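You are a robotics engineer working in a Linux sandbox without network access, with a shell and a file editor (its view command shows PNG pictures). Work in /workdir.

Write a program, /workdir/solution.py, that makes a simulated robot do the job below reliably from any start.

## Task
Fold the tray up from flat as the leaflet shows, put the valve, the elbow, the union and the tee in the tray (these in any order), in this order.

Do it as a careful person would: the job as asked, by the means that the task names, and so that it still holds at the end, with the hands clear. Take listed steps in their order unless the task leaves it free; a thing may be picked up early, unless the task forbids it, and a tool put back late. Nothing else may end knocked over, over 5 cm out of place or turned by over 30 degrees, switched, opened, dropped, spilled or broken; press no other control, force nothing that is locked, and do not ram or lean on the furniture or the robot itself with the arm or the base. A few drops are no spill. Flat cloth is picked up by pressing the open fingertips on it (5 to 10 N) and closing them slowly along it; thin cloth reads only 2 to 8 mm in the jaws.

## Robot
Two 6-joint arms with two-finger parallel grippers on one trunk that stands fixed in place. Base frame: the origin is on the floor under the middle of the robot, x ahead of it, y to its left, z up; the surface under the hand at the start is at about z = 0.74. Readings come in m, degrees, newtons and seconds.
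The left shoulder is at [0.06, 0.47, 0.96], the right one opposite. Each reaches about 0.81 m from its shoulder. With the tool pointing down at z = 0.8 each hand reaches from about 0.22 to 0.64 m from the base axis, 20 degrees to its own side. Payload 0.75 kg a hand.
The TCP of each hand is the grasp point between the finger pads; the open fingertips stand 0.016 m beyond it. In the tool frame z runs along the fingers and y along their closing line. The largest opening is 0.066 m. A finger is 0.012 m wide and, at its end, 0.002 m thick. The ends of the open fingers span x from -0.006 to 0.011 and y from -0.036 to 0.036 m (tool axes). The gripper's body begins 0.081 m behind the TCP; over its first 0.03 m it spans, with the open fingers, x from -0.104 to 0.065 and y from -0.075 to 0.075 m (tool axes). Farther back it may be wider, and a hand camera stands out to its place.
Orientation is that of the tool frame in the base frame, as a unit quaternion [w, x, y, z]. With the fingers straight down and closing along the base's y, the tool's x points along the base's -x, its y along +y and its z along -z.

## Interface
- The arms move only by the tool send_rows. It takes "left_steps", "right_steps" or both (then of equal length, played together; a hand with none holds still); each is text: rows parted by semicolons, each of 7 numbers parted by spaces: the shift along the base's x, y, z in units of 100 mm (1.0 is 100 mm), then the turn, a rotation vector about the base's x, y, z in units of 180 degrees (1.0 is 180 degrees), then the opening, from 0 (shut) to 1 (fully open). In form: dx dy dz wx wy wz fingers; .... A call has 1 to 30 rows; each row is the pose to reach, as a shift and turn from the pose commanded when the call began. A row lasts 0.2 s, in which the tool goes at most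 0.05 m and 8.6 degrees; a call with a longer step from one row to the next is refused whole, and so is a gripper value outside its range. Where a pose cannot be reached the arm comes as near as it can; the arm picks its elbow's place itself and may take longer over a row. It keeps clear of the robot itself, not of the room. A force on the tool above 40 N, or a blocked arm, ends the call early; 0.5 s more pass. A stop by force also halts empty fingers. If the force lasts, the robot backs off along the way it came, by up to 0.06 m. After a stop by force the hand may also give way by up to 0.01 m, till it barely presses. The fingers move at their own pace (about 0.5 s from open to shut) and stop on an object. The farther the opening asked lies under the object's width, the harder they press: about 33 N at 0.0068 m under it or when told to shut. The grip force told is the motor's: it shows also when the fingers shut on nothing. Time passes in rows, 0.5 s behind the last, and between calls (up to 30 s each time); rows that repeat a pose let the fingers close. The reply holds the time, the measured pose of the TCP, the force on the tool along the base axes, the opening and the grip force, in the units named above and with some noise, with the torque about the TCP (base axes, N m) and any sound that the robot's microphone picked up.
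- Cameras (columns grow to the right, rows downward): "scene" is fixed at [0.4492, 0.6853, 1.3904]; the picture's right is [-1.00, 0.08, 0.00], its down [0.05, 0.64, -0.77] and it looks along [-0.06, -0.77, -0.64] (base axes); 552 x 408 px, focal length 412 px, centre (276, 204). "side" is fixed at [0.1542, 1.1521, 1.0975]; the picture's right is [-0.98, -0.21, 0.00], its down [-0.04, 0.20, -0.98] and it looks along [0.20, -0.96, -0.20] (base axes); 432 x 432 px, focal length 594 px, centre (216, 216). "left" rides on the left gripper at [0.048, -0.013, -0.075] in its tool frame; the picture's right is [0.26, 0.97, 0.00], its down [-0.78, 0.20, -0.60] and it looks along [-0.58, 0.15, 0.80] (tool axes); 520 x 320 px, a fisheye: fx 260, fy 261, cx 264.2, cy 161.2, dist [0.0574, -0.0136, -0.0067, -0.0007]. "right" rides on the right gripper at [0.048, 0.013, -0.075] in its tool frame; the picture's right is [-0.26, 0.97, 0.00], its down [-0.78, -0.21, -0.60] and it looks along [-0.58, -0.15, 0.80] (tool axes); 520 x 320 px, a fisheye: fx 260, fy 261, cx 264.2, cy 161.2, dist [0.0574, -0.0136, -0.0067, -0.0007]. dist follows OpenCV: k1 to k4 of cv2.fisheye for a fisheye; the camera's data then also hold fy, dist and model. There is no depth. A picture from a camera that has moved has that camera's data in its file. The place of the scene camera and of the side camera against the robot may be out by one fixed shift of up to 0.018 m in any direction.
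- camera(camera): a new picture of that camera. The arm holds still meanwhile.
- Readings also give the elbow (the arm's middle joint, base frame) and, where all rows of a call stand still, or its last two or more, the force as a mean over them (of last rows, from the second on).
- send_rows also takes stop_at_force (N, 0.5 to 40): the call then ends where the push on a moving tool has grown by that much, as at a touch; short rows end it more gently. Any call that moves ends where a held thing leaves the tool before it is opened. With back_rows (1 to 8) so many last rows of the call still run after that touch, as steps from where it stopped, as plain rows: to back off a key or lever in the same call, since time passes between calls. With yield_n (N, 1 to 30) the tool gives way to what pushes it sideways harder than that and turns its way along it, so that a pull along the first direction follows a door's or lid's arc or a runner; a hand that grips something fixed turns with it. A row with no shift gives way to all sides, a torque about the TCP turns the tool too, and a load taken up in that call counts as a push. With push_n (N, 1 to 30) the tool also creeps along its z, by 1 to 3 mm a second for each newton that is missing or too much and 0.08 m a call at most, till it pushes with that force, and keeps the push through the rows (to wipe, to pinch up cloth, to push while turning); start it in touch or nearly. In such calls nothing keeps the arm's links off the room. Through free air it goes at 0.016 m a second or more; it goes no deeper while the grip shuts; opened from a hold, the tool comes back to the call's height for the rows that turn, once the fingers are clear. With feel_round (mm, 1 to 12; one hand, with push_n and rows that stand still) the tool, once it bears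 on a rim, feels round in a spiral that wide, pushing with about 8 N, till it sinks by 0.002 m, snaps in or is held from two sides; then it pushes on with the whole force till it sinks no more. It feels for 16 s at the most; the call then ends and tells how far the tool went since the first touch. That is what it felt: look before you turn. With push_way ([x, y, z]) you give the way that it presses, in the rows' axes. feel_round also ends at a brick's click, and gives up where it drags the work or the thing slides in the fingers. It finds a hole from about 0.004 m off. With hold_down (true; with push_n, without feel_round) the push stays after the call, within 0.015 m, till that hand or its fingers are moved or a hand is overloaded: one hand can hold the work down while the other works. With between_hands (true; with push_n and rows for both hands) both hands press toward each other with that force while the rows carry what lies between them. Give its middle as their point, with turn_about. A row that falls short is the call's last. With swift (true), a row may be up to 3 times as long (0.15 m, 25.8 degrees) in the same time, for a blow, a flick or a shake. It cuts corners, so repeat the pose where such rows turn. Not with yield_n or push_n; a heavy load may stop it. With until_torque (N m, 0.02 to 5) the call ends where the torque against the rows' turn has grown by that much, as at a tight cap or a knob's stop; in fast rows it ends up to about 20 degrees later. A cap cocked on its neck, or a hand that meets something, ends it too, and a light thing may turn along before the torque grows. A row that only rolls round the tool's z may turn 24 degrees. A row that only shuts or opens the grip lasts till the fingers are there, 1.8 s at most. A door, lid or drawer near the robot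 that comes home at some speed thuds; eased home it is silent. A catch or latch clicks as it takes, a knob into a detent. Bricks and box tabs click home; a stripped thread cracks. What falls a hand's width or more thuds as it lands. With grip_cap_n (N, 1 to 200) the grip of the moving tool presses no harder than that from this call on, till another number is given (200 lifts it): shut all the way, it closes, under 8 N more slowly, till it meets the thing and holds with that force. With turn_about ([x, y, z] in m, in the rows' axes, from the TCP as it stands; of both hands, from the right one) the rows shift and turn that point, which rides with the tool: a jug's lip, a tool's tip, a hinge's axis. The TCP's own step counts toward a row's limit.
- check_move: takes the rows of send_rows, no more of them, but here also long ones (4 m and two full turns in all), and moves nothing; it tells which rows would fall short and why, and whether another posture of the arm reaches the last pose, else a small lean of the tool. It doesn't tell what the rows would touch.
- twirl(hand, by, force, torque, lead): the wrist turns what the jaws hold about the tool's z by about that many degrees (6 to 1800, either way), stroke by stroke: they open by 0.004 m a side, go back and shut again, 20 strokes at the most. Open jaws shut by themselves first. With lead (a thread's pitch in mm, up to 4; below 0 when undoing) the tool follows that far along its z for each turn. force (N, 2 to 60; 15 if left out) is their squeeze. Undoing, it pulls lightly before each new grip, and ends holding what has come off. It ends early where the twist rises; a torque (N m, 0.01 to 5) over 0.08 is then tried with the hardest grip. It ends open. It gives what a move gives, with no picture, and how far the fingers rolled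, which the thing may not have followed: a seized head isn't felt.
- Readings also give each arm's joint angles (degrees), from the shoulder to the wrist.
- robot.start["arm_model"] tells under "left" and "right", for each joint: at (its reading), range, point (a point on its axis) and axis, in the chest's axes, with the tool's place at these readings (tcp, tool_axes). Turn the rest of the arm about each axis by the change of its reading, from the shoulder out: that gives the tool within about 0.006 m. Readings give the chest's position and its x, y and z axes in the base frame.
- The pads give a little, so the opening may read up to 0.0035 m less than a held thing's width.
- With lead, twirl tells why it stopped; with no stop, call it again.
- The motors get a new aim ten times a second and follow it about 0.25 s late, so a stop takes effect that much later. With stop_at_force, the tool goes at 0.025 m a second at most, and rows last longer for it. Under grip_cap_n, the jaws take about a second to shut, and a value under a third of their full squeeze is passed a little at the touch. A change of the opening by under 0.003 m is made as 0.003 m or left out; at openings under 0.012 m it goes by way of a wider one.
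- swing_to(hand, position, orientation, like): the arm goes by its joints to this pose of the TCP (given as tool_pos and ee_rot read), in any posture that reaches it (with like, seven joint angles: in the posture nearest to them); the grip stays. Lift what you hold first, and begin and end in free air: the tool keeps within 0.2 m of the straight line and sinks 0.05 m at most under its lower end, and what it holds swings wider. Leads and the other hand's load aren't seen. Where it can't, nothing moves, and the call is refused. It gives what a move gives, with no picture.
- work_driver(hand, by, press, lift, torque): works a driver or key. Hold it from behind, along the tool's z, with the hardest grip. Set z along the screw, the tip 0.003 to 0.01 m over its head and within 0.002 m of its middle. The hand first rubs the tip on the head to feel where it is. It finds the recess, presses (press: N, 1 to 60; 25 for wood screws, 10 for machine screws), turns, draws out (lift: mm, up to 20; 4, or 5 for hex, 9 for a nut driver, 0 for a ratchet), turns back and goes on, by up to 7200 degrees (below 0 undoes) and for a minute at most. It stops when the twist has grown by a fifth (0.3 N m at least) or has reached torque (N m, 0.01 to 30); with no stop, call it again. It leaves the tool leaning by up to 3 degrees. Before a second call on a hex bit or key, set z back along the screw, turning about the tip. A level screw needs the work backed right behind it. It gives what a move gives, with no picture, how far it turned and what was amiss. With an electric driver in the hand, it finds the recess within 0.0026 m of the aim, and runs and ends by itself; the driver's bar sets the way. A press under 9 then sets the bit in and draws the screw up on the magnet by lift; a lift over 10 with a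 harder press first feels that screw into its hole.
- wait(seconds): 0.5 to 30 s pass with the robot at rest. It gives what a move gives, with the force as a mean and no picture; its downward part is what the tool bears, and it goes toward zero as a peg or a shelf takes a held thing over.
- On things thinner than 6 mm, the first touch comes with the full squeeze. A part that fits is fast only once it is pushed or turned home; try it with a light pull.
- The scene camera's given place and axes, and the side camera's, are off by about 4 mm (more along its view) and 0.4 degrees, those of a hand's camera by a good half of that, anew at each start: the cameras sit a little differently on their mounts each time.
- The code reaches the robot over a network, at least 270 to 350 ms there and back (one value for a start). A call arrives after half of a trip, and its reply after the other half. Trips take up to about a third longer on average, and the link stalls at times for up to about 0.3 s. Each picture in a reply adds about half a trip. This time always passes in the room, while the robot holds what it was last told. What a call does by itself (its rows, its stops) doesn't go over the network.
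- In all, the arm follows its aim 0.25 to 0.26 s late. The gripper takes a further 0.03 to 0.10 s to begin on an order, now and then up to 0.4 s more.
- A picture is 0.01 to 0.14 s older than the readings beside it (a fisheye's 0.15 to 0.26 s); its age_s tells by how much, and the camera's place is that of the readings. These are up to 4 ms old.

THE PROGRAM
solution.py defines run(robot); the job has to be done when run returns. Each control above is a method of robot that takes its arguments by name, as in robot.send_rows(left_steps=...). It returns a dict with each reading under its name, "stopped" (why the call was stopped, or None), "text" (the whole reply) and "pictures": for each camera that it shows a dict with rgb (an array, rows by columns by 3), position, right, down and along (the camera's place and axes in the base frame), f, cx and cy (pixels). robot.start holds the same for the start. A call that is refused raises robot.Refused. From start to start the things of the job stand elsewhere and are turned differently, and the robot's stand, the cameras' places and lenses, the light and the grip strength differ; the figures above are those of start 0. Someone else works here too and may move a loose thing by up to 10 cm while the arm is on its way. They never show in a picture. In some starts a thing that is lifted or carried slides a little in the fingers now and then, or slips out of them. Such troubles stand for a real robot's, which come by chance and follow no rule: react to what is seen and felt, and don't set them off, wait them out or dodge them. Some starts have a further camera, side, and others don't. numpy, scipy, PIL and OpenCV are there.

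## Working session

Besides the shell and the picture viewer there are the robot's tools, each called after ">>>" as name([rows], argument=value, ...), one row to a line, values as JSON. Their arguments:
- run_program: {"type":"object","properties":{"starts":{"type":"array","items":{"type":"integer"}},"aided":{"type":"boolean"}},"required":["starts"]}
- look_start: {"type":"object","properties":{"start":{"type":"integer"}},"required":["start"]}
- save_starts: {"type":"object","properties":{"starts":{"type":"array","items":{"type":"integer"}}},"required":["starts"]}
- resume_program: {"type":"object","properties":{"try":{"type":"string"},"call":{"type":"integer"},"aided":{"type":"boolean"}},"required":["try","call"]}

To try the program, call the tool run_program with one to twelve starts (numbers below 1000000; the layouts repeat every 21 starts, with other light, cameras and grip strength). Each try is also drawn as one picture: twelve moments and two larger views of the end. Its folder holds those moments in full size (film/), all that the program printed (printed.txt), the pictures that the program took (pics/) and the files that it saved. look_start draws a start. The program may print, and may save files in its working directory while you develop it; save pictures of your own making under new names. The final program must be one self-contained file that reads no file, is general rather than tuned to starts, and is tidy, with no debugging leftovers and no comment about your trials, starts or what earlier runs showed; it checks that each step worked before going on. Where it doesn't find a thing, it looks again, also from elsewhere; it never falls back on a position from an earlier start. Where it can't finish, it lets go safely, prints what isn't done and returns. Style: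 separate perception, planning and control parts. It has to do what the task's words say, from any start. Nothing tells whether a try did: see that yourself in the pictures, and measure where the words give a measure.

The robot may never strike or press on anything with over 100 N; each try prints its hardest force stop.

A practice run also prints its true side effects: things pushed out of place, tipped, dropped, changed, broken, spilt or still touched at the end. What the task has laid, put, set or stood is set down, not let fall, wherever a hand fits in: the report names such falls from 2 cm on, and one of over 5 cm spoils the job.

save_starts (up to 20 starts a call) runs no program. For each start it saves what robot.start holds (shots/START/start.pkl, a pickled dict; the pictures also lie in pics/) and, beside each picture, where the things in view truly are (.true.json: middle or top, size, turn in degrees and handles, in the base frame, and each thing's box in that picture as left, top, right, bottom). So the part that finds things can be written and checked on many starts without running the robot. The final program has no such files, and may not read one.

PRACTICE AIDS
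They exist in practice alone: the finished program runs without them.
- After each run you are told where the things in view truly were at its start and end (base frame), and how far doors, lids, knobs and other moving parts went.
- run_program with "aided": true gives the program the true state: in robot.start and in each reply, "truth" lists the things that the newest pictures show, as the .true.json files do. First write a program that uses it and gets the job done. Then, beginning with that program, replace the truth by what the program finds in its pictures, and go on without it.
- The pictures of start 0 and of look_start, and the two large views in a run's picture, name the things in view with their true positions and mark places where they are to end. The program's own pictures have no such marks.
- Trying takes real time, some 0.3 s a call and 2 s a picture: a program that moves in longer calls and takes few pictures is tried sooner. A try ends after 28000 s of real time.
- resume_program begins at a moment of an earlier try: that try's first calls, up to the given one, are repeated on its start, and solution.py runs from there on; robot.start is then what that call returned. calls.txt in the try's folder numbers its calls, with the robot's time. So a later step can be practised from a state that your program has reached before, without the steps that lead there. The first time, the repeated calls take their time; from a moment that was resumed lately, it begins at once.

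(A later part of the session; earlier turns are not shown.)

```bash
cd /workdir && sed -n 560,1120p main.py
```

```text
        steps = np.minimum(bare[5:-3], bare[8:]) - np.maximum(bare[:-8], bare[3:-5])
        votes = votes + np.nansum(np.clip(steps, 0, 1), axis=1)
    return xs[4 + votes.argmax()] if votes.max() > 15 else ROBOT_FRONT


def is_bare(views, spot, radius=0.045):
    """Whether some view shows nothing but the table round a spot."""
    around = np.linspace(-radius, radius, 13)
    points = table_grid(spot[0] + around, spot[1] + around)
    return any(view.sample(view.bare, view.project(points), 0, order=0).mean() > 0.98 for view in views)


CELL, PATCH = 0.002, 40
LEAST_SCORE, FAIR_SCORE, SURE_SCORE = 0.1, 0.22, 0.42


def plan_view(view, image, xs, ys, height, fill=0.0):
    """An image as it would look from straight above, if all that it shows were at one height."""
    return view.sample(image.astype(np.float32), view.project(table_grid(xs, ys, height)), fill)


def plan_patch(view, image, fitting, size=PATCH, fill=0.0):
    offsets = CELL * np.arange(-size, size + 1)
    xs, ys = fitting.place[:2, None] + offsets
    return plan_view(view, image, xs, ys, FITTINGS[fitting.kind].grip_height, fill)


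def disc(radius):
    return cv2.getStructuringElement(cv2.MORPH_ELLIPSE, (2 * round(radius / CELL) + 1,) * 2)


def border(shape, inner, outer):
    return cv2.dilate(shape, disc(outer)) - cv2.dilate(shape, disc(inner))


def plan_shape(view, fitting):
    """The silhouette that the fitting would have in its patch of the plan view."""
    kind, angles = FITTINGS[fitting.kind], np.arange(0, 360, 30)[:, None]
    mask = np.zeros((3 * (2 * PATCH + 1),) * 2, np.uint8)
    for first, second, radius in kind.parts:
        ends = np.array([fitting.point(*np.array(end) / 1000) for end in (first, second)])
        across = np.linalg.svd(ends[1:] - ends[:1])[2][1:] * radius / 1000
        rays = (ends[:, None] + cos(angles) * across[0] + sin(angles) * across[1]).reshape(-1, 3) - view.place
        points = view.place + rays * (TABLE + kind.grip_height - view.place[2]) / rays[:, 2:]
        cells = 3 * ((points - fitting.place)[:, 1::-1] / CELL + PATCH) + 1
        cv2.fillConvexPoly(mask, cv2.convexHull(np.int32(cells * 8)), 1, shift=3)
    return cv2.erode(mask, np.ones((3, 3)))[1::3, 1::3].copy()


def match_shape(view, guess, reach, yaws):
    """The place and turn near a guess at which a fitting's shape covers its metal's colour best."""
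    metal = view.metal[FITTINGS[guess.kind].metal]
    own, other = (plan_patch(view, mask, guess, PATCH + reach) for mask in (metal, view.lit & ~metal))
    own = cv2.morphologyEx(own, cv2.MORPH_CLOSE, disc(0.004))
    picture, matches = np.dstack([own - other * (1 - own), own]), []
    for yaw in guess.yaw + yaws:
        shape = plan_shape(view, guess._replace(yaw=yaw))
        template = np.dstack([shape, -1.5 * border(shape, 0.002, 0.012)]) / shape.sum()
        scores = cv2.matchTemplate(picture, np.float32(template), cv2.TM_CCORR)
        best = np.unravel_index(scores.argmax(), scores.shape)
        matches.append(Fitting(guess.kind, guess.place + CELL * (np.r_[best, reach] - reach), yaw, scores[best]))
    return max(matches, key=lambda fitting: fitting.score)


def summits(scores, least, xs, ys):
    """The spots on the table at which a map of scores peaks, each with its score."""
    tops = (scores > least) & (scores == cv2.dilate(scores, disc(0.03)))
    cells = np.int32(cv2.connectedComponentsWithStats(np.uint8(tops))[3][1:])
    return [(np.array([xs[row], ys[column], TABLE]), scores[row, column]) for column, row in cells]


def by_colour(view, kind, xs, ys):
    """Patches of a fitting's colour that have its shape."""
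    own = plan_view(view, view.metal[FITTINGS[kind].metal], xs, ys, FITTINGS[kind].grip_height)
    patches = cv2.GaussianBlur(own, (0, 0), 0.01 / CELL) - cv2.GaussianBlur(own, (0, 0), 0.03 / CELL)
    for spot, _ in summits(patches, 0.2, xs, ys):
        rough = match_shape(view, Fitting(kind, spot, 0, 0), 10, np.arange(0, 360, 12))
        if rough.score > 1.5 * LEAST_SCORE:
            yield match_shape(view, rough, 3, np.arange(-12, 13, 3))


def around(image, radius):
    """For each cell, the values at twelve points on a circle about it."""
    return np.array([np.roll(image, np.int32(np.round(heading(angle)[:2] * radius / CELL)), axis=(0, 1))
                     for angle in range(0, 360, 30)])


def by_bore(view, xs, ys):
    """The standing union shows a dark bore in a ring of plain steel."""
    light = cv2.GaussianBlur(np.log(plan_view(view, view.light, xs, ys, UNION_HEIGHT, 4)), (0, 0), 0.7)
    grey = plan_view(view, view.cardness < 0.7, xs, ys, UNION_HEIGHT)
    ring = np.sort(np.maximum(around(light, 0.011), around(light, 0.014)), axis=0)[1]
    bore = np.sort(around(light, 0.004), axis=0)[-3]
    contrast = cv2.GaussianBlur(ring - bore, (0, 0), 1.0) * (around(grey, 0.013).mean(axis=0) > 0.7)
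    for spot, score in summits(contrast, 0.15, xs, ys):
        union = Fitting("union", spot, 0, min(1.0, 0.35 + score))
        shape, level = plan_shape(view, union), np.log(plan_patch(view, view.light, union, fill=4))
        distinct = np.abs(level - np.median(level[border(shape, 0.006, 0.02) > 0]))[shape > 0] > 0.1
        if distinct.mean() > 0.55 and plan_patch(view, view.metal["brass"] | view.metal["copper"], union)[shape > 0].mean() < 0.1:
            yield union


def by_facets(view, xs, ys):
    """Standing or lying, the union is a round grey patch that is crossed by sharp edges."""
    level = cv2.GaussianBlur(np.log(view.light), (0, 0), 0.8)
    steep = np.hypot(*np.gradient(level)) > 0.025
    plain = cv2.erode(np.uint8((view.cardness < 0.8) & (view.light > 0.7 * view.dark)), np.ones((5, 5))) > 0
    steel = cv2.morphologyEx(np.uint8(view.metal["steel"]), cv2.MORPH_OPEN, np.ones((3, 3)))
    edges, patch = (plan_view(view, mask, xs, ys, FITTINGS["union"].grip_height) for mask in (steep & plain, steel))
    both = sum(cv2.morphologyEx(mask, cv2.MORPH_CLOSE, disc(0.007)) for mask in (edges, patch)) / 2
    for spot, _ in summits(cv2.GaussianBlur(both, (0, 0), 0.012 / CELL) - cv2.GaussianBlur(both, (0, 0), 0.03 / CELL), 0.22, xs, ys):
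        union = Fitting("union", spot, 0, 0)
        shape, cells = plan_shape(view, union), np.round((spot[:2] - [xs[0], ys[0]]) / CELL).astype(int)
        cover = np.pad(both, PATCH)[cells[0]:, cells[1]:][:len(shape), :len(shape)]
        yield union._replace(score=0.7 * (cover[shape > 0].mean() - 1.5 * cover[border(shape, 0.01, 0.022) > 0].mean()))


def sightings(view, tray):
    """All in one view that looks like a fitting and stands on the table or the card, scored by how well it is seen."""
    xs, ys = np.arange(0.17, 0.74, CELL), np.arange(-0.68, 0.68, CELL)
    found = [*by_bore(view, xs, ys), *by_facets(view, xs, ys)]
    for kind in ("valve", "elbow", "tee"):
        found += by_colour(view, kind, xs, ys)
    near_tray = cv2.dilate(silhouette_mask(view, tray.rim()), np.ones((15, 15))) > 0
    ground = view.bare | near_tray & view.lit & (view.cardness > 0.45)
    for fitting in found:
        share = plan_patch(view, ground, fitting, fill=0.5)[border(plan_shape(view, fitting), 0.008, 0.024) > 0].mean()
        sight = view.place - fitting.place
        pixel = norm(sight) ** 2 / sight[2] / view.focal[0]
        score = fitting.score * np.clip((share - 0.4) / 0.35, 0, 1) - 60 * pixel
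        if score > LEAST_SCORE:
            yield fitting._replace(score=score)


def identify(found, known):
    """Add to the known fittings the best sighting of each of the others."""
    known = dict(known)
    for fitting in sorted(found, key=lambda fitting: -fitting.score):
        if fitting.kind not in known and all(norm(fitting.place - other.place) > 0.04 for other in known.values()):
            known[fitting.kind] = fitting
    return known


def may_be(sighting, fitting):
    """Whether a sighting may be of this fitting, even if it was moved or mistaken for its like."""
    return (sighting.score > FAIR_SCORE and norm(sighting.place - fitting.place) < 0.14
            and FITTINGS[sighting.kind].metal == FITTINGS[fitting.kind].metal)


# ======================================================================================
# Planning: hand poses
# ======================================================================================

TIP, JAW = 0.016, 0.033
NO_FORCE = np.zeros(3)

# A pose of the tool, its opening, and the force that it is to exert there.
Way = namedtuple("Way", "place rot grip force", defaults=(NO_FORCE,))


def upright(camera_side):
    """Fingers straight down, with the hand's camera on the given side."""
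    return np.column_stack([camera_side, np.cross(-Z, camera_side), -Z])


def leaning(rot, *leans):
    """The orientation after tipping the hand toward each (level direction, angle) in turn."""
    for direction, angle in leans:
        rot = turn(np.cross(Z, direction) * np.radians(angle)) @ rot
    return rot


def crosswise(tray, end, lean, roll=0):
    """Jaws closing across the tray; the hand leans toward that end, and by roll toward +v."""
    return leaning(upright(end * tray.u), (end * tray.u, lean), (tray.v, roll))


def lengthwise(tray, end, lean):
    """Jaws closing along the tray; the hand leans toward that end."""
    return leaning(upright(-tray.v), (end * tray.u, lean))


def fingertip_at(point, rot, finger=None, force=NO_FORCE, grip=1.0):
    """The shut fingertips at a point, or the tip of the open finger that lies toward `finger`."""
    grip = 0.0 if finger is None else grip
    across = grip and grip * JAW * np.sign(rot[:, 1] @ finger)
    rise = 0.006 * abs(rot[2, 0]) + 0.002 * abs(rot[2, 1])
    return Way(point + rise * Z - rot @ [0, across, TIP], rot, grip, force)


def shifted(way, shift, force=NO_FORCE):
    return way._replace(place=way.place + shift, force=force)


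def raised(way, height):
    return shifted(way, height * Z)


def over_to(now, way, height=0.11):
    """A path that leads up, over and down."""
    level = max(TABLE + TIP + height, min(now.place[2], way.place[2]))
    return [raised(now, max(0, level - now.place[2])), raised(way, max(0, level - way.place[2])), way]


def lookout(tray, end, height=0.17):
    """A pose from which the hand's camera sees the tray along its length."""
    return fingertip_at(tray.point(end * 0.20, 0, height), crosswise(tray, end, 0))._replace(grip=1.0)


def survey_pose(end, x, y, grip):
    """A high pose from which the hand's camera sees the table from one side."""
    return Way(np.array([x, end * y, TABLE + 0.27]), upright(end * Y), grip)


SURVEY = [(0.40, 0.25, 1.0), (0.42, 0.38, 0.0), (0.42, 0.53, 0.0), (0.30, 0.42, 0.0), (0.50, 0.36, 0.0)]


def toward_shoulder(arm, point):
    return unit((arm.chain.points[0] - point) * [1, 1, 0])


# ======================================================================================
# Planning: folding
# ======================================================================================

# One hand holds the tray down while the other goes to `ready`, through its strokes, and leaves.
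Fold = namedtuple("Fold", "holder hold worker ready strokes leave")
# It dwells at the end of a stroke for so many seconds, and if firm, presses on till it has got there.
Stroke = namedtuple("Stroke", "path step dwell firm", defaults=(0.012, 0, False))


def arc(outward, angle):
    """The radial and the onward direction of a panel that has risen from `outward`."""
    return outward * cos(angle) + Z * sin(angle), Z * cos(angle) - outward * sin(angle)


def work_place(table_edge):
    """Where both hands can fold the blank, with its near edge clearly on or clearly off the table."""
    return Tray(np.clip(table_edge + (0.15 if table_edge < 0.28 else 0.11), 0.405, 0.435), 0, 15)


def way_in(tray, hold):
    """A pose from which a hand can come down to its hold without landing on a long wall."""
    return shifted(hold, 0.06 * Z - 0.3 * tray.local(hold.place)[1] * tray.v)


def within_reach(arms, plan, *which):
    """The first variant of a fold that the arms can do, or None; `ease` spares their reach."""
    for ease in (0, 0.5, 1):
        fold = plan(*which, ease)
        ways = [way for stroke in fold.strokes for way in stroke.path[::2] + stroke.path[-1:]]
        if arms[fold.holder].reaches(fold.hold) and arms[fold.worker].reaches(*ways):
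            return fold
    return None


def slide_places(start, goal):
    shares = np.linspace(0, 1, 7)[:, None]
    first, last = (np.r_[tray.middle[:2], tray.yaw] for tray in (start, goal))
    return [Tray(*place) for place in first + shares * (last - first)]


def slide_path(arm, start, goal):
    """Fingertips pressed on one half of the tray, as it is slid from start to goal."""
    end, flat = SIDE[arm.name], max(start.angle.values()) < 30
    options = product((0.125, 0.08, 0.19, 0.04), (0, -0.05), (20, 30, 38)) if flat else product([0.045], (0, -0.02), (0, 12, 24))
    for u, v, lean in options:
        points = [tray.point(end * u, v, CARD) for tray in slide_places(start, goal)]
        back, drag = toward_shoulder(arm, points[3]), 4 * unit(points[-1] - points[0])
        rot = leaning(upright(back), (back, lean)) if flat else leaning(lengthwise(start, end, 22), (-start.v, lean))
        path = [fingertip_at(point, rot, force=drag * (number > 0) - 7 * Z) for number, point in enumerate(points)]
        if arm.reaches(raised(path[0], 0.11), path[0], path[-1]):
            return path
    raise Trouble(f"the {arm.name} hand cannot reach the tray")


def end_hold(tray, end, ease):
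    """Fingertips on the floor, out of the way of the work on one end."""
    return fingertip_at(tray.point(-end * 0.042, 0, CARD), lengthwise(tray, -end, 22 + 4 * ease), force=-16 * Z)


def crease_wall(tray, side, squeeze, ease):
    """Hold one long wall flat and lift the blank by friction on its other edge, so that the crease gives."""
    outward, other, u = -side * tray.v, tray.angle["wall", -side], 0.06 * ease
    hold = fingertip_at(tray.point(u + side * 0.005, side * 0.09, CARD), crosswise(tray, side, 35, side * 10), force=-22 * Z)
    hinge, radius = tray.point(u - side * 0.005, side * WALL_HINGE, 0), 2 * WALL_HINGE + WALL * cos(other)
    lean, roll, unroll = (0, 17, 0.25) if side > 0 else (25, 12, 0.4)
    lift = []
    for angle in range(0, 51, 5):
        radial, onward = arc(outward, angle)
        force = 2 * min(1.0, angle / 20) * onward - (squeeze - 2.5 * (other > WALL_STARTED)) * radial
        lift.append(fingertip_at(hinge + radius * radial, crosswise(tray, -side, lean, -side * (roll - unroll * angle)), outward, force))
    beside = shifted(lift[0], 0.008 * outward)
    meet = [beside, beside._replace(force=-4 * Z), lift[0]._replace(force=lift[0].force - 7 * Z)]
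    lower = [lift[-3], lift[-6]._replace(force=lift[-6].force / 2), shifted(lift[-6], 0.025 * outward)]
    return Fold(HAND[side], hold, HAND[-side], raised(beside, 0.015), [Stroke(meet, 0.008), Stroke(lift, 0.008, 4)], lower)


def raise_wall(tray, side, most, ease):
    """Go under a long wall's edge and press the wall far over, so that it springs back upright."""
    outward, first = side * tray.v, min(tray.angle["wall", side], 60)
    rot = crosswise(tray, side, 28, side * 12)
    hinge = tray.point(side * (0.04 + 0.02 * ease), side * WALL_HINGE, CARD / 2)
    under = min(0.016, WALL * sin(first) - 0.002)
    path = []
    for angle in np.linspace(first, 72, 6):
        radial, onward = arc(outward, angle)
        force = 5 * min(1, (angle - first) / 20) * onward - 7 * min(1, (75 - angle) / 40) * radial
        tip = hinge + WALL * radial - CARD * onward - under * arc(outward, 74)[0] - 0.003 * Z
        path.append(fingertip_at(tip, rot, outward, force))
    press = []
    for angle, force in zip((84, 98, 112, 126, 143, most), (5, 5, 5, 5, 6, 9)):
        radial, onward = arc(outward, angle)
        press.append(fingertip_at(hinge + 0.044 * radial - CARD * onward, rot, outward, force * onward))
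    beside = fingertip_at(hinge + (WALL + 0.01) * outward, rot, outward)
    leave = [raised(way, 0) for way in press[3::-1]] + [fingertip_at(hinge + 0.035 * outward + 0.05 * Z, rot, outward)]
    hold = fingertip_at(tray.point(-side * 0.025, -side * 0.012, CARD),
                        leaning(lengthwise(tray, -side, 33), (-side * tray.v, 15)), force=-21 * Z)
    return Fold(HAND[-side], hold, HAND[side], raised(beside, 0.015),
                [Stroke([beside] + path, 0.008), Stroke(press[:4]), Stroke(press[4:], 0.0012, 28, True)], leave)


def shut_reach(rot, direction, depth):
    """How far the shut fingers stand out along a direction, from their tip up to `depth` above it."""
    reach = 0
    for (x, flare), y in product(((0.006, 0.33), (-0.006, -0.3)), (1, -1)):
        corner, edge = rot @ [x, 0.002 * y, 0], rot @ [flare, 0.4 * y, -1]
        reach = max(reach, corner @ direction, (corner + edge * (depth - corner[2]) / edge[2]) @ direction)
    return reach


def fold_ear(tray, end, side, ease):
    """Push an ear far round its hinge, while the other hand's flank keeps its wall from tipping in."""
    wall = min(tray.angle["wall", side], 81)
    prop = leaning(lengthwise(tray, -end, 25), (-tray.v, 12 * ease))
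    v = WALL_HINGE + WALL * cos(wall) - shut_reach(prop, side * tray.v, WALL * sin(wall))
    hold = fingertip_at(tray.point(-end * 0.02, side * v, CARD), prop, force=-16 * Z)
    rot, depth, path = leaning(lengthwise(tray, end, 20), (-tray.v, 20 * ease)), 0.02, []
    for angle in np.linspace(-80, 134, 14):
        along, inward = arc(side * tray.v, wall + np.interp(angle, (90, 134), (0, 6)))
        hinge = tray.point(end * EAR_HINGE, side * WALL_HINGE, CARD / 2) + 0.053 * along - depth * Z
        radial = end * tray.u * cos(angle) + inward * sin(angle)
        onward = inward * cos(angle) - end * tray.u * sin(angle)
        radius = np.interp(angle, (-80, -15, 30), (0.03, 0.036, 0.044))
        push = 0 * onward if angle < -20 else 2 * onward if angle < 90 else -2 * end * tray.u
        path.append(fingertip_at(hinge + radius * radial - (shut_reach(rot, onward, depth) + CARD / 2) * onward, rot, force=push))
    back = [raised(way, 0) for way in path[-2:-6:-1]]
    return Fold(HAND[-end], hold, HAND[end], path[0], [Stroke(path, 0.015, 10)], back + [raised(back[-1], 0.05)])


def crease_flap(tray, end, ease):
    """Hold an end flap flat and tilt the tray up by its near wall, so that the crease between them gives."""
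    hold = fingertip_at(tray.point(end * 0.138, 0.01, CARD), crosswise(tray, end, 42), force=-18 * Z)
    wall, hinge = tray.angle["wall", -1], tray.point(end * END_HINGE, 0, 0)
    spot = tray.point(-end * 0.035, -WALL_HINGE, CARD / 2) + 0.033 * arc(-tray.v, wall)[0]
    path = [fingertip_at(hinge + leaning(spot - hinge, (end * tray.u, angle)),
                         crosswise(tray, -end, 25 - (0.8 - 0.6 * ease) * angle, wall - 90)) for angle in range(0, 43, 7)]
    astride, loose = path[0]._replace(grip=1.0), path[1]._replace(grip=0.6)
    return Fold(HAND[end], hold, HAND[-end], raised(astride, 0.04),
                [Stroke([astride] + path[:1] * 4), Stroke(path, 0.012, 5)],
                path[:0:-1] + [loose, loose, raised(loose, 0.04)])


def raise_flap(tray, end, ease):
    """Stand the inner wall up, pinch it and draw the outer wall up by it."""
    outward, rot, hinge = end * tray.u, lengthwise(tray, end, 28), tray.point(end * 0.171, 0, 0.002)
    first = min(50, np.degrees(np.arcsin(min(1, tray.flap_height(end) / 0.059))))
    under = min(0.016, 0.059 * sin(first) - 0.002)
    stand = [fingertip_at(hinge + 0.069 * outward, rot, outward)]
    for angle in np.linspace(first, 66, 6):
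        radial = arc(outward, angle)[0]
        stand.append(fingertip_at(hinge + 0.059 * radial - under * arc(outward, 66)[0] - 0.002 * Z, rot, outward, -6 * radial))
    pull = []
    for outer, inner in zip(np.linspace(10, 88, 9), np.linspace(62, 102, 9)):
        radial, onward = arc(outward, outer)
        pinch = tray.point(end * END_HINGE, 0, CARD / 2) + 0.061 * radial + 0.036 * arc(outward, inner)[0]
        pull.append(fingertip_at(pinch, lengthwise(tray, end, max(90 - inner, 0)), force=(outer - 10) / 30 * onward))
    loose = raised(pull[4], 0)._replace(grip=1.0)
    return Fold(HAND[-end], end_hold(tray, end, ease), HAND[end], raised(stand[0], 0.015),
                [Stroke(stand, 0.008), Stroke(pull[:1] * 4, 0.008), Stroke(pull, 0.01, 5)],
                [raised(pull[4], 0), loose, loose, raised(loose, 0.05)])


# The inner fingertip (u, z), the outer fingertip (u, z), both in mm, and the force along u and z.
OVER_STRAIGHT_FLAP = [
    ((205, 80), (267, 57), (0, 0)),
    ((130, 90), (192, 67), (-1, 0)),
    ((100, 98), (162, 75), (-2, 0)),
    ((80, 90), (142, 67), (-2, -2)),
    ((66, 70), (128, 47), (-1, -3)),
    ((66, 56), (123, 40), (0, -4)),
    ((69, 42), (118, 34), (0, -4)),
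]
OVER_CURLED_FLAP = [
    ((140, 80), (190, 38), (0, 0)),
    ((105, 80), (155, 38), (-1, 0)),
    ((90, 85), (140, 43), (-2, 0)),
    ((78, 88), (128, 46), (-3, 0)),
    ((66, 76), (114, 46), (-3, 0)),
    ((66, 56), (114, 38), (-2, -4)),
    ((69, 42), (116, 34), (0, -4)),
]


def end_wall_pinch(tray, end, u, z, gap, down=0, out=0):
    """Fingertips astride the doubled end wall; u, z and their gap are in mm."""
    return Way(tray.point(end * u / 1000, 0, z / 1000 + TIP), lengthwise(tray, end, 0), gap / 66,
               out * end * tray.u - down * Z)


def pinch_home(tray, end):
    """Pinch low, so that the tabs pass over the floor, and push them down into their slots."""
    pinch = partial(end_wall_pinch, tray, end)
    strokes = [
        Stroke([pinch(100, 28, 32, 3, 2), pinch(97, 16, 40, 5, 2), pinch(97, 9, 40, 5, 2)], 0.005),
        Stroke([pinch(100, 9, 26), pinch(104, 9, 12)] + [pinch(105, 9, 0)] * 3, 0.005, 3),
        Stroke([pinch(105, 9, 7)] * 4 + [pinch(105, 8, 7, 8)], 0.005, 3),
        Stroke([pinch(105, 8, 0)] * 3 + [pinch(105, 7, 0, 16)], 0.005, 6),
    ]
    return strokes, [pinch(105, 10, 7)] + [pinch(103, 10, 40)] * 3 + [pinch(103, 85, 40)]


def roll_flap(tray, end, ease):
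    """One finger rolls the inner wall over and down; the top creases are left to set; then it is latched."""
    path, outward, pinch = [], end * tray.u, partial(end_wall_pinch, tray, end)
    curled = tray.angle["top", end] + tray.angle["inner", end] > 70
    for inner, outer, (along, up) in OVER_CURLED_FLAP if curled else OVER_STRAIGHT_FLAP:
        across, drop = outer[0] - inner[0], inner[1] - outer[1]
        rot = lengthwise(tray, end, np.degrees(np.arctan2(drop, across)))
        path.append(fingertip_at(tray.point(end * inner[0] / 1000, 0, inner[1] / 1000), rot, -outward,
                                 along * outward + up * Z, min(1.0, np.hypot(across, drop) / 66)))
    squeeze = [pinch(100, 36, 26, 3), pinch(102, 36, 17, 3), pinch(102, 35, 17, 6)]
    strokes, leave = pinch_home(tray, end)
    strokes = [Stroke(path[:2], 0.03), Stroke(path[2:5]), Stroke(path[5:], 0.006), Stroke(squeeze, 0.005, 12),
               Stroke([pinch(101, 34, 26, 0, 2)], 0.005)] + strokes
    return Fold(HAND[-end], end_hold(tray, end, ease), HAND[end], raised(path[0], 0.06), strokes, leave)


def pinch_flap(tray, end, ease):
    """Pinch a doubled end wall again that stands, but has not latched."""
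    return Fold(HAND[-end], end_hold(tray, end, ease), HAND[end], end_wall_pinch(tray, end, 98, 75, 44),
                *pinch_home(tray, end))


def press_flap(tray, end, ease):
    """Press on the top of a doubled end wall, over each of its tabs."""
    tops = [fingertip_at(tray.point(end * 0.105, v, 0.061), crosswise(tray, end, 10 * ease)) for v in (0, 0.03, -0.03)]
    strokes = [Stroke([raised(top, 0.012), top, top._replace(force=-22 * Z)], 0.008, 4) for top in tops]
    for stroke, before in zip(strokes[1:], tops):
        stroke.path[:0] = [before, raised(before, 0.012)]
    return Fold(HAND[-end], end_hold(tray, end, ease), HAND[end], raised(tops[0], 0.02), strokes, [])


# ======================================================================================
# Planning: moving the fittings
# ======================================================================================

CARRY = 0.095
Grasp = namedtuple("Grasp", "hand pick put")


def in_the_way(place, blank, goal, margin=0.0):
    """Whether the sliding blank or the folding hands would meet a fitting at this place."""
    def distance(tray):
        across = np.abs(tray.local(place)[:2])
        return min(norm(np.maximum(across - corner, 0)) for corner in ((0.233, 0.072), (0.17, 0.125))) - margin
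    return distance(goal) < 0.10 or min(map(distance, slide_places(blank, goal))) < 0.065


def picks(arm, fitting, leans):
    """The reachable ways to take a fitting, the most comfortable first, each with its camera side."""
    kind = FITTINGS[fitting.kind]
    back = toward_shoulder(arm, fitting.place)
    easy = unit(back - X)
    options = [(fitting.yaw + angle + half, offset) for angle, offset in kind.grips for half in (0, 180)]
    options = [option for option in options if heading(option[0]) @ easy > -0.3]
    for lean, (yaw, offset) in product(leans, sorted(options, key=lambda option: -heading(option[0]) @ easy)):
        rot = leaning(upright(heading(yaw)), (heading(yaw) if lean <= 12 else back, lean))
        middle = fitting.point(*offset, kind.grip_height)
        lowest = kind.grip_height + (TIP - 0.008) * rot[2, 2] - JAW * abs(rot[2, 1])
        pick = Way(middle - 0.008 * rot[:, 2] + max(0.0, -0.004 - lowest) * Z, rot, 1.0)
        if arm.reaches(pick, hover(pick)):
            yield pick, yaw


def hover(pick):
    return shifted(pick, -0.065 * pick.rot[:, 2])


def carried(fitting, pick, place, angle):
    """The hand's pose once the fitting has been turned by an angle and set down at a place."""
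    rot = turn(np.radians(angle) * Z)
    return Way(place + rot @ (pick.place - fitting.place), rot @ pick.rot, 0.0)


def can_carry(arm, pick, put):
    level = TABLE + TIP + CARRY
    return arm.reaches(put) and arm.follows([hover(pick), pick, raised(pick, level - pick.place[2]), raised(put, CARRY),
                                             put, raised(put, -0.01)])


def by_nearness(arms, point):
    return sorted(arms, key=lambda arm: norm(arm.chain.points[0] - point))


def set_down_as(fitting, grasp):
    """Where the fitting stands after a grasp has been carried out."""
    rot = grasp.put.rot @ grasp.pick.rot.T
    return fitting._replace(place=grasp.put.place + rot @ (fitting.place - grasp.pick.place),
                            yaw=fitting.yaw + np.degrees(turn_vector(rot)[2]))


def is_close(first, second):
    return norm(first.place - second.place) < 0.012 and norm(turn_vector(first.rot @ second.rot.T)) < 0.25


def into_tray(arms, fitting, tray, others):
    """A grasp that puts the fitting into a free corner of the tray, or None."""
    def room(place):
        return min([0.055] + [norm(place - other.place) for other in others])

    for arm in by_nearness(arms, fitting.place):
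        places = [tray.point(end * SIDE[arm.name] * 0.042, side * FITTINGS[fitting.kind].slot, CARD)
                  for end in (1, -1) for side in (1, -1)]
        for place in [place for place in places if room(place) == max(map(room, places))]:
            for pick, yaw in picks(arm, fitting, (0, 12)):
                put = carried(fitting, pick, place, tray.yaw + 180 - yaw)
                if can_carry(arm, pick, put):
                    return Grasp(arm.name, pick, put)
    return None


def aside(arms, fitting, spots):
    """A grasp that puts the fitting down on one of the best free spots."""
    for arm in by_nearness(arms, fitting.place):
        own = [spot for spot in spots if spot[1] * SIDE[arm.name] > 0]
        for pick, _ in picks(arm, fitting, (0, 12, 24, 33, 41)):
            for spot in own[:3] + own[3:60:6]:
                put = carried(fitting, pick, spot, 0)
                if can_carry(arm, pick, put):
                    return Grasp(arm.name, pick, put)
    raise Trouble(f"the {fitting.kind} is out of reach")


def side_spots(fitting, others, tray, table_edge):
    """Places beside the work where a fitting would be in the way of nothing, the best first."""
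    def room(spot):
        return min([0.115] + [norm(other.place - spot) for other in others])

    def cost(spot):
        tight = in_the_way(spot, tray, goal, 0.025) + (spot[0] > 0.49) + (abs(spot[1]) > 0.53)
        return norm(spot - fitting.place) + 0.25 * tight - 12 * room(spot)

    goal = work_place(table_edge)
    spots = table_grid(np.arange(max(table_edge + 0.06, 0.29), 0.54, 0.02), np.r_[-0.55:-0.3:0.02, 0.31:0.56:0.02]).reshape(-1, 3)
    return sorted((spot for spot in spots if room(spot) > 0.08 and not in_the_way(spot, tray, goal, 0.008)), key=cost)


# ======================================================================================
# Control
# ======================================================================================
```

```bash
cd /workdir && sed -n 1120,1420p main.py
```

```text
# ======================================================================================

class Arm:
    """Turns true tool poses and forces into commands, allowing for sag, friction and give."""

    FRICTION = np.radians([0.23, 0.72, 0.53, 0.23, 0.18, 0.33])
    SAG = np.radians([0, 2.3, 1.8, 4.0, 2.0, 0])
    GIVE = np.radians([0.78, 0.26, 0.32, 0.68, 0.40, 1.6])

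    def __init__(self, name, start):
        self.name = name
        self.chain = Chain(start["arm_model"][name], np.array(start["chest position"]))
        self.offsets, self.drop = np.zeros(6), 0.002
        self.take_reading(start)
        self.restart(1.0)

    def take_reading(self, reply):
        w, x, y, z = reply[self.name + "_ee_rot"]
        rough = np.radians(reply[self.name + "_joint angles"])[Chain.JOINTS]
        self.read = self.chain.inverse(np.array(reply[self.name + "_tool_pos"]),
                                       Rotation.from_quat([x, y, z, w]).as_matrix(), rough, margin=-0.1)[0]
        self.opening, self.force = reply[self.name + "_opening"], np.array(reply[self.name + "_wrist_force"])

    def pose(self):
        place, rot = self.chain.forward(self.read + self.offsets)[:2]
        return place - self.drop * Z, rot

    def is_holding(self):
        return self.opening > 0.012

    def touched(self):
        """Learn from fingertips that rest on a known surface how far below their reading they are."""
        self.drop = np.clip(self.drop + 0.8 * (self.pose()[0] - self.goal.place)[2], -0.008, 0.012)

    def restart(self, grip):
        """Go on from where the arm stands, as if it hung free there."""
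        self.q = self.pushed = self.read + self.offsets
        self.goal = Way(*self.pose(), grip)
        self.bias, self.trend = np.zeros(6), np.zeros(6)
        self.sent = self.hanging()

    def sag(self, q):
        place, _, jacobian, joints = self.chain.forward(q)
        loads = np.array([joints[4]] * 3 + [place] * 3)
        return self.SAG * (np.cross(Z, loads - joints) * jacobian[3:].T).sum(1)

    def pose_to_ask(self, q):
        q = q - self.offsets - self.bias - self.sag(self.q)
        return self.chain.forward(np.clip(q, self.chain.limits[:, 0] + 0.01, self.chain.limits[:, 1] - 0.01))[:2]

    def hanging(self):
        """The pose to ask for so that the tool stays where it is and exerts no force."""
        return self.pose_to_ask(self.read + self.offsets)

    def reaches(self, *ways):
        return all(self.chain.inverse(way.place, way.rot, self.chain.zero, margin=0.08)[1] < 1e-3 for way in ways)

    def follows(self, path):
        """Whether the arm can go along a path without meeting a limit or flipping its wrist."""
        q = self.chain.inverse(path[0].place, path[0].rot, self.chain.zero)[0]
        for first, second in zip(path, path[1:]):
            for share in np.linspace(0, 1, 4 + int(norm(second.place - first.place) / 0.015)):
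                before, (q, miss) = q, self.chain.inverse(*blend(first, second, share)[:2], q, margin=0.06)
                if miss > 1e-3 or np.abs(q - before).max() > 0.6:
                    return False
        return True

    def route(self, way):
        """A path that leads up, over and down, turning the wrist the way round that its joints allow."""
        up, over, down = over_to(self.goal, way)
        halfway = (self.q + self.chain.inverse(over.place, over.rot, self.chain.zero)[0]) / 2
        return [up, blend(up, over, 0.5)._replace(rot=self.chain.forward(halfway)[1]), over, down]

    def command(self, way):
        """The pose to ask for so that the tool comes to the way's pose and exerts its force."""
        self.q, miss = self.chain.inverse(way.place + self.drop * Z, way.rot, self.q)
        if miss > 0.012:
            raise Trouble(f"the {self.name} hand cannot reach {np.round(way.place, 2)}")
        pushed = self.q + self.GIVE * (self.chain.forward(self.q)[2][:3].T @ way.force)
        self.trend = np.clip(self.trend + (pushed - self.pushed) / 0.002, -1, 1)
        self.pushed = pushed
        return self.pose_to_ask(pushed + self.FRICTION * self.trend)

    def miss(self):
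        """How far the fingertips are from their goal."""
        place, rot = self.pose()
        return max(norm(place - self.goal.place + (rot - self.goal.rot) @ [0, y, TIP]) for y in (-JAW, JAW))

    def correct(self):
        """Learn from the miss of a free-hanging arm, so that the next command makes up for it."""
        error = self.read + self.offsets - self.q
        error = np.where(np.abs(error) > 0.002, error, 0)
        self.bias = np.clip(self.bias + 0.7 * error, -0.02, 0.02)
        self.trend = np.where(error != 0, -np.sign(error), self.trend)


def blend(first, second, share):
    rot = turn(share * turn_vector(second.rot @ first.rot.T)) @ first.rot
    place, grip, force = (a + share * (b - a) for a, b in (
        (first.place, second.place), (first.grip, second.grip), (first.force, second.force)))
    return Way(place, rot, grip, force)


class Hands:
    """Moves one arm or both along paths of ways, and takes pictures."""

    def __init__(self, robot):
        self.robot = robot
        self.arm = {name: Arm(name, robot.start) for name in SIDE}
        self.clicks = 0

    def call(self, control, **arguments):
        try:
            reply = control(**arguments)
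        except self.robot.Refused as refusal:
            raise Trouble(f"a call was refused ({refusal})") from refusal
        self.clicks += reply["text"].count("click")
        for arm in self.arm.values():
            if arm.name + "_tool_pos" in reply:
                arm.take_reading(reply)
        return reply

    def wait(self, seconds):
        self.call(self.robot.wait, seconds=seconds)

    def picture(self, camera):
        return View(camera, self.call(self.robot.camera, camera=camera)["pictures"][camera], self.arm.get(camera))

    def anchor(self, hand):
        """Give the arm an absolute command to stay, so that relative ones count from a known pose."""
        arm = self.arm[hand]
        arm.sent = arm.hanging()
        x, y, z, w = Rotation.from_matrix(arm.sent[1]).as_quat()
        try:
            self.call(self.robot.swing_to, hand=hand, position=arm.sent[0].tolist(), orientation=[w, x, y, z])
        except Trouble:
            arm.sent = arm.chain.forward(arm.read)[:2]

    def move(self, paths, step=0.03):
        """Follow a path for each named hand, both in step, by at most `step` a row."""
        rows = {hand: [] for hand in paths}
        for index in range(max(map(len, paths.values()))):
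            legs = {hand: (self.arm[hand].goal, path[min(index, len(path) - 1)]) for hand, path in paths.items()}
            count = max(max((norm(b.place - a.place) + 0.002 * norm(b.force - a.force)) / step,
                            norm(turn_vector(b.rot @ a.rot.T)) / min(0.115, 6 * step), 1) for a, b in legs.values())
            count = int(np.ceil(count))
            for hand, (first, second) in legs.items():
                arm = self.arm[hand]
                ways = [blend(first, second, k / count) for k in range(1, count + 1)]
                rows[hand] += [arm.command(way) + (way.grip,) for way in ways]
                arm.goal = second
        self.send(rows)

    def send(self, rows):
        """Send rows of absolute poses. Only a grip that goes slack is no reason to give up."""
        while any(rows.values()):
            rows, steps, done = self.within_row_limits(rows), {}, 30
            for hand, poses in rows.items():
                place, rot = self.arm[hand].sent
                steps[hand + "_steps"] = ";".join(
                    " ".join(f"{value:.5f}" for value in np.r_[10 * (p - place), turn_vector(r @ rot.T) / np.pi, grip])
                    for p, r, grip in poses[:30])
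                self.arm[hand].sent = poses[:30][-1][:2]
            reply = self.call(self.robot.send_rows, **steps)
            slack = re.search(r"row (\d+).*held thing left", reply["stopped"] or "")
            if slack:
                done, count = max(1, int(slack.group(1)) - 1), max(map(len, rows.values())) + 1
                for hand, arm in self.arm.items():
                    poses = rows.get(hand, [arm.sent + (arm.goal.grip,)])
                    rows[hand] = poses + poses[-1:] * (count - len(poses))
                    self.anchor(hand)
            elif reply["stopped"] or "out of reach" in reply["text"]:
                raise Trouble(f"a move ended early ({reply['stopped'] or 'out of reach'})")
            rows = {hand: poses[done:] for hand, poses in rows.items()}

    def within_row_limits(self, rows):
        """The same rows, with more put in wherever one would be too long."""
        out = {hand: [] for hand in rows}
        last = {hand: Way(*self.arm[hand].sent, 0) for hand in rows}
        for poses in zip(*rows.values()):
            ways = {hand: Way(*pose) for hand, pose in zip(rows, poses)}
            count = 1 + int(max(max(norm(way.place - last[hand].place) / 0.048,
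                                    norm(turn_vector(way.rot @ last[hand].rot.T)) / 0.145)
                                for hand, way in ways.items()))
            for hand, way in ways.items():
                out[hand] += [blend(last[hand], way, k / count)[:2] + (way.grip,) for k in range(1, count + 1)]
            last = ways
        return out

    def reach(self, paths, within=0.003):
        """Follow paths through free air, and correct the hands at their ends."""
        self.move(paths)
        for _ in range(3):
            off = [hand for hand in paths if self.arm[hand].miss() > within]
            if not off:
                break
            for hand in off:
                if self.arm[hand].miss() > 0.028:
                    raise Trouble(f"something is in the way of the {hand} hand")
                self.arm[hand].correct()
            self.move({hand: [self.arm[hand].goal] for hand in off})

    def routes(self, ways):
        return {hand: self.arm[hand].route(way) for hand, way in ways.items()}

    def start_afresh(self):
        """Forget the paths under way, and take the arms as they stand."""
        for hand, arm in self.arm.items():
            arm.restart(arm.goal.grip)
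            self.anchor(hand)

    def press(self, ways):
        """Set fingertips down on the card, which also tells how high they truly are."""
        self.move({hand: [raised(way, 0), way] for hand, way in ways.items()}, 0.008)
        for hand in ways:
            self.arm[hand].touched()

    def grip(self, hand, opening):
        """Move the fingers alone, to an opening in metres."""
        arm = self.arm[hand]
        self.move({hand: [arm.goal._replace(grip=min(1.0, opening / (2 * JAW)))] * 5})

    def lower(self, hand, way):
        """Lower a held thing by short steps till it stands, for it may have slid down in the fingers."""
        arm = self.arm[hand]
        for height in np.arange(0.03, -0.011, -0.005):
            if not arm.is_holding():
                return
            level, force = arm.pose()[0][2], arm.force[2]
            self.move({hand: [raised(way, height)]}, 0.012)
            if level - arm.pose()[0][2] < 0.0025 and arm.force[2] > force + 2:
                break
        self.move({hand: [raised(way, arm.pose()[0][2] - way.place[2] - 0.001)]})

    def bear_on(self, hand, seconds):
        """Keep a hand that presses on something yielding at its goal, by pressing more or less."""
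        arm = self.arm[hand]
        for share in (0.05, 0.1, 0.15, 0.25, 0.45):
            way = unit(arm.goal.force)
            force = norm(arm.goal.force) + 600 * (arm.goal.place - arm.pose()[0]) @ way
            self.move({hand: [arm.goal._replace(force=np.clip(force, 2, 20) * way)]})
            self.wait(share * seconds)


# ======================================================================================
# The job
# ======================================================================================

LIGHT_HOLD, MOST_HOLD = 12, 27


class Job:
    def __init__(self, robot):
        self.hands, self.tracker = Hands(robot), Tracker()
        self.table_edge, self.survey_views, self.holder = None, [], None
        self.seen, self.tucked, self.latched, self.upset = {}, set(), set(), False

    @property
    def tray(self):
        return self.tracker.tray()

    def until(self, done, attempt, tries, failure):
        """Repeat an attempt, given the number of its try, till a check says that it has worked."""
        for number in range(tries + 1):
            try:
                if self.upset:
                    self.withdraw()
                    self.look(self.loose_groups())
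                    self.upset = False
                if done():
                    return
                if number < tries:
                    attempt(number)
            except Trouble as trouble:
                print(f"Setback: {trouble}.")
                self.upset = True
        raise Trouble(failure)

    def withdraw(self):
        """Loosen the fingers and lift the hands straight off the work, the one that holds it down last."""
        self.hands.start_afresh()
        holder, self.holder = self.holder, None
        if holder:
            self.hands.move({holder: [self.hands.arm[holder].goal._replace(force=-LIGHT_HOLD * Z)]})
        for hand in sorted(SIDE, key=lambda hand: hand == holder):
            arm = self.hands.arm[hand]
            if 0.004 < arm.opening < 0.06:
                self.hands.grip(hand, arm.opening + 0.012)
            self.hands.move({hand: [raised(arm.goal, 0), raised(arm.goal, max(0, TABLE + 0.12 - arm.goal.place[2]))]}, 0.015)

    def let_go(self):
        """Get the hands clear of the work, if the last step has not left them so."""
        for _ in range(3):
            try:
                if self.upset:
                    self.withdraw()
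                return
            except Trouble as trouble:
                print(f"Setback: {trouble}.")

    # ---------------------------------------------------------------- looking
```

```bash
cd /workdir && sed -n 1420,1720p main.py
```

```text
    # ---------------------------------------------------------------- looking

    def views(self, *cameras):
        views = [self.hands.picture(camera) for camera in cameras]
        for view in views:
            self.tracker.aim(view)
            view.learn_colours()
            if self.table_edge:
                view.ignore_floor(self.table_edge)
        return views

    def views_from(self, station):
        self.hands.move(self.hands.routes({hand: survey_pose(end, *station) for hand, end in SIDE.items()}))
        return self.views("left", "right", "scene")

    def fit(self, views, groups):
        good = self.tracker.update(views, groups)
        for hand, arm in self.hands.arm.items():
            arm.offsets = self.tracker.joint_offsets(hand).copy()
        return good

    def find_tray(self, groups=()):
        """Search the whole table for the tray, from one station after another."""
        for station in SURVEY:
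            views = self.views_from(station)
            if self.fit(views, groups):
                return views
        raise Trouble("the tray is not to be seen")

    def look(self, groups=()):
        """See where the tray stands now, and how far the given groups of hinges are bent."""
        for height in (0.17, 0.21, 0.17):
            ways = {hand: lookout(self.tray, end, height) for hand, end in SIDE.items()}
            if not all(self.hands.arm[hand].reaches(way) for hand, way in ways.items()):
                return self.find_tray(groups)
            self.hands.move(self.hands.routes(ways))
            self.tracker.loosen()
            views = self.views("left", "right")
            if self.fit(views, groups):
                return views
            self.find_tray(groups)
        raise Trouble("the tray's shape cannot be made out")

    def loose_groups(self):
        """The groups of hinges that no latched end wall holds fast."""
        return [group for group in HINGE_GROUPS if not (self.latched if group[0] == "wall" else group[1] in self.latched)]

    def sightings(self, views, refuted=()):
        return [fitting for view in views for fitting in sightings(view, self.tray)
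                if not any(other.kind == fitting.kind and norm(other.place - fitting.place) < 0.03 for other in refuted)]

    def find_fittings(self, views, refuted=()):
        """Find the fittings whose place is not known, in these views or else from one station after another."""
        found = self.sightings(views, refuted)
        for station in SURVEY:
            best = identify(found, self.seen)
            if all(kind in self.seen or kind in best and best[kind].score > SURE_SCORE for kind in FITTINGS):
                break
            found += self.sightings(self.views_from(station), refuted)
        self.seen = identify(found, self.seen)

    def survey(self):
        def attempt(_):
            self.survey_views = self.find_tray() + self.views_from(SURVEY[1]) + self.views_from(SURVEY[2])
            self.table_edge = find_table_edge(self.survey_views)
            self.find_fittings(self.survey_views)

        self.hands.start_afresh()
        self.until(lambda: self.table_edge is not None, attempt, 3, "the tray is not to be seen")

    # ---------------------------------------------------------------- folding

    def slide_tray(self, goal):
        paths = {hand: slide_path(arm, self.tray, goal) for hand, arm in self.hands.arm.items()}
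        self.hands.reach(self.hands.routes({hand: raised(path[0], 0.015) for hand, path in paths.items()}))
        self.hands.press({hand: path[0] for hand, path in paths.items()})
        self.hands.move({hand: path + [raised(path[-1], 0), raised(path[-1], 0.02)] for hand, path in paths.items()}, 0.006)
        self.tracker.expect_place([*goal.middle[:2], goal.yaw])
        self.look()

    def place_tray(self, shift=0.012, yaw=4):
        goal = work_place(self.table_edge)
        for _ in range(4):
            if norm(self.tray.middle - goal.middle) > shift or abs(self.tray.yaw - goal.yaw) > yaw:
                self.slide_tray(goal)

    def has_clicked(self):
        """Whether both tabs of the end wall in hand have been heard to go into their slots."""
        return self.hands.clicks >= 2

    def perform(self, plan, *which):
        """Carry out one fold, cut short once an end wall has clicked. Tells whether it ended unhindered."""
        hands = self.hands
        self.place_tray(0.05, 18)
        if not within_reach(hands.arm, plan, self.tray, *which):
            self.place_tray(0.012, 7)
        fold = within_reach(hands.arm, plan, self.tray, *which) or plan(self.tray, *which, 1)
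        routes = hands.routes({fold.holder: way_in(self.tray, fold.hold), fold.worker: fold.ready})
        routes[fold.holder].append(raised(fold.hold, 0.015))
        hands.reach(routes)
        self.holder, light = fold.holder, fold.hold._replace(force=-LIGHT_HOLD * Z)
        hands.press({fold.holder: light})
        spare = max(0.0, MOST_HOLD - norm(hands.arm[fold.holder].force))
        hands.move({fold.holder: [fold.hold._replace(force=np.maximum(fold.hold.force, light.force - spare * Z))]}, 0.012)
        for stroke in fold.strokes:
            hands.move({fold.worker: stroke.path}, stroke.step)
            if stroke.firm:
                hands.bear_on(fold.worker, stroke.dwell)
            elif stroke.dwell:
                hands.wait(stroke.dwell)
            if self.has_clicked():
                break
        unhindered = hands.arm[fold.worker].miss() < 0.015 and norm(hands.arm[fold.worker].force) < 14
        hands.move({fold.holder: [light], fold.worker: fold.leave or [raised(hands.arm[fold.worker].goal, 0.03)]}, 0.015)
        self.holder = None
        hands.move({fold.holder: [raised(fold.hold, 0), raised(fold.hold, 0.025)]}, step=0.008)
        return unhindered

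    def crease_walls(self):
        def flat():
            return [side for side in HAND if self.tray.angle["wall", side] < WALL_STARTED]

        def attempt(number):
            if len(flat()) == 2:
                self.place_tray()
            side = flat()[number % len(flat())]
            self.perform(crease_wall, side, (10.5, 13, 8.5)[number // 3 % 3])
            self.look([("wall", side)])

        self.until(lambda: not flat(), attempt, 10, "a long wall would not come off the table")

    def raise_wall(self, side):
        def attempt(number):
            self.perform(raise_wall, side, 159 + 4 * number)
            for end in HAND:
                self.tracker.expect_angle(("ear", end, side), -30, 12)
            self.look([("wall", side), ("ear", 1, side), ("ear", -1, side)])

        self.until(lambda: self.tray.angle["wall", side] > 88, attempt, 4, "a long wall would not stay up")

    def fold_ear(self, end, side):
        def attempt(number):
            went_round = self.perform(fold_ear, end, side) or number >= 3
            self.tracker.expect_angle(("ear", end, side), 82 if went_round else 0, 6)
            self.look([("wall", side), ("ear", end, side)])
            if went_round and self.tray.angle["ear", end, side] > 60:
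                self.tucked.add((end, side))

        self.until(lambda: (end, side) in self.tucked, attempt, 4, "an ear would not fold in")

    def fold_end(self, end):
        def attempt(number):
            if self.tray.is_doubled(end):
                plan = press_flap if self.has_clicked() or number % 2 else pinch_flap
            else:
                self.hands.clicks = 0
                plan = (roll_flap if self.tray.angle["outer", end] > 35 else
                        raise_flap if self.tray.flap_height(end) > 0.012 else crease_flap)
            self.perform(plan, end)
            self.look([("flap", end)])
            if plan is press_flap and self.has_clicked() and self.tray.is_doubled(end):
                self.latched.add(end)

        self.until(lambda: end in self.latched, attempt, 15, "an end wall would not latch")
        self.hands.clicks = 0

    # ---------------------------------------------------------------- moving the fittings

    def approach(self, kind, plan):
        """Bring a hand over a fitting, and look from there till both agree. Gives the grasp."""
        refuted = []
        for _ in range(6):
            if kind not in self.seen:
                self.find_fittings([], refuted)
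            if kind not in self.seen:
                raise Trouble(f"the {kind} is not to be seen")
            grasp = plan(self.seen[kind])
            if grasp is None:
                return None
            idle = HAND[-SIDE[grasp.hand]]
            self.hands.move(self.hands.routes({idle: survey_pose(SIDE[idle], *SURVEY[1])}))
            self.hands.reach(self.hands.routes({grasp.hand: hover(grasp.pick)}))
            expected = self.seen.pop(kind)
            fresh = identify([fitting for fitting in self.sightings(self.views(grasp.hand)) if may_be(fitting, expected)], {})
            self.seen = identify(self.seen.values(), fresh)
            if kind not in fresh:
                refuted.append(expected)
                continue
            again = plan(fresh[kind])
            if again and again.hand == grasp.hand and is_close(again.pick, grasp.pick):
                return again
        raise Trouble(f"the {kind} is seen in ever new places")

    def set_down(self, hand, way):
        arm, way = self.hands.arm[hand], way._replace(grip=0.0)
        self.hands.reach({hand: over_to(arm.goal, raised(way, CARRY), CARRY)})
        self.hands.lower(hand, way)
        held = arm.is_holding()
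        self.hands.grip(hand, arm.opening + 0.012)
        self.hands.move({hand: [shifted(arm.goal, -0.03 * way.rot[:, 2]), raised(arm.goal, CARRY)]}, 0.015)
        return held

    def transfer(self, kind, grasp):
        """Take a fitting and set it down. If it slips out, it will be looked for where it was taken."""
        hands, hand, arm = self.hands, grasp.hand, self.hands.arm[grasp.hand]
        hands.reach({hand: [hover(grasp.pick)]})
        hands.move({hand: [grasp.pick]}, 0.012)
        hands.grip(hand, 0)
        if not arm.is_holding():
            raise Trouble(f"the fingers missed the {kind}")
        try:
            hands.move({hand: [raised(arm.goal, 0.02)]}, 0.01)
            held = self.set_down(hand, grasp.put)
        except Trouble:
            hands.start_afresh()
            self.set_down(hand, grasp.pick)
            raise
        if held:
            self.seen[kind] = set_down_as(self.seen[kind], grasp)

    def move_aside(self, kind):
        def plan(fitting):
            spots = side_spots(fitting, [other for other in self.seen.values() if other.kind != kind], self.tray, self.table_edge)
            bare = [spot for spot in spots if is_bare(self.survey_views, spot)]
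            return aside(self.hands.arm.values(), fitting, bare + [spot for spot in spots if abs(spot[1]) < 0.42])

        self.transfer(kind, self.approach(kind, plan))

    def clear_away(self, kind):
        def is_clear():
            return kind in self.seen and not in_the_way(self.seen[kind].place, self.tray, work_place(self.table_edge))

        self.until(is_clear, lambda _: self.move_aside(kind), 3, f"the {kind} stays in the way")

    def load(self, kind):
        def plan(fitting):
            others = [other for name, other in self.seen.items() if name != kind and self.tray.holds(other.place)]
            return None if self.tray.holds(fitting.place) else into_tray(self.hands.arm.values(), fitting, self.tray, others)

        def attempt(_):
            grasp = self.approach(kind, plan)
            if grasp:
                self.transfer(kind, grasp)
            elif not self.is_loaded(kind):
                self.move_aside(kind)
            self.count_load()

        self.until(lambda: self.is_loaded(kind), attempt, 5, f"the {kind} could not be put into the tray")

    def is_loaded(self, kind):
        return kind in self.seen and self.tray.holds(self.seen[kind].place)

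    def count_load(self):
        """Look into the tray, and forget the place of any fitting that should be there and is not."""
        loaded = [kind for kind in FITTINGS if self.is_loaded(kind)]
        inside = [fitting for fitting in self.sightings(self.look()) if fitting.kind in loaded and self.tray.holds(fitting.place)]
        self.seen = identify(inside, {kind: fitting for kind, fitting in self.seen.items() if kind not in loaded})

    def for_each_fitting(self, step):
        """Do a step with every fitting; one that gives trouble is tried again after the others."""
        for kind in 2 * list(FITTINGS):
            try:
                step(kind)
            except Trouble as trouble:
                print(f"Passing over: {trouble}.")

    # ---------------------------------------------------------------- the whole

    def steps(self):
        return [self.survey, partial(self.for_each_fitting, self.clear_away), self.crease_walls,
                *[partial(self.raise_wall, side) for side in HAND],
                *[partial(self.fold_ear, end, side) for end in HAND for side in HAND],
                *[partial(self.fold_end, end) for end in HAND], partial(self.for_each_fitting, self.load)]

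    def undone(self):
        folded = all(end in self.latched and self.tray.is_doubled(end) for end in HAND)
        return (["the tray is not folded up"] * (not folded)
                + [f"the {kind} is not in the tray" for kind in FITTINGS if not self.is_loaded(kind)])


def run(robot):
    job = Job(robot)
    try:
        for step in job.steps():
            step()
    except Trouble as trouble:
        print(f"Giving up: {trouble}.")
        job.upset = True
    job.let_go()
    undone = job.undone()
    print("Not done: " + "; ".join(undone) + "." if undone else "The tray is folded up and holds all four fittings.")
```

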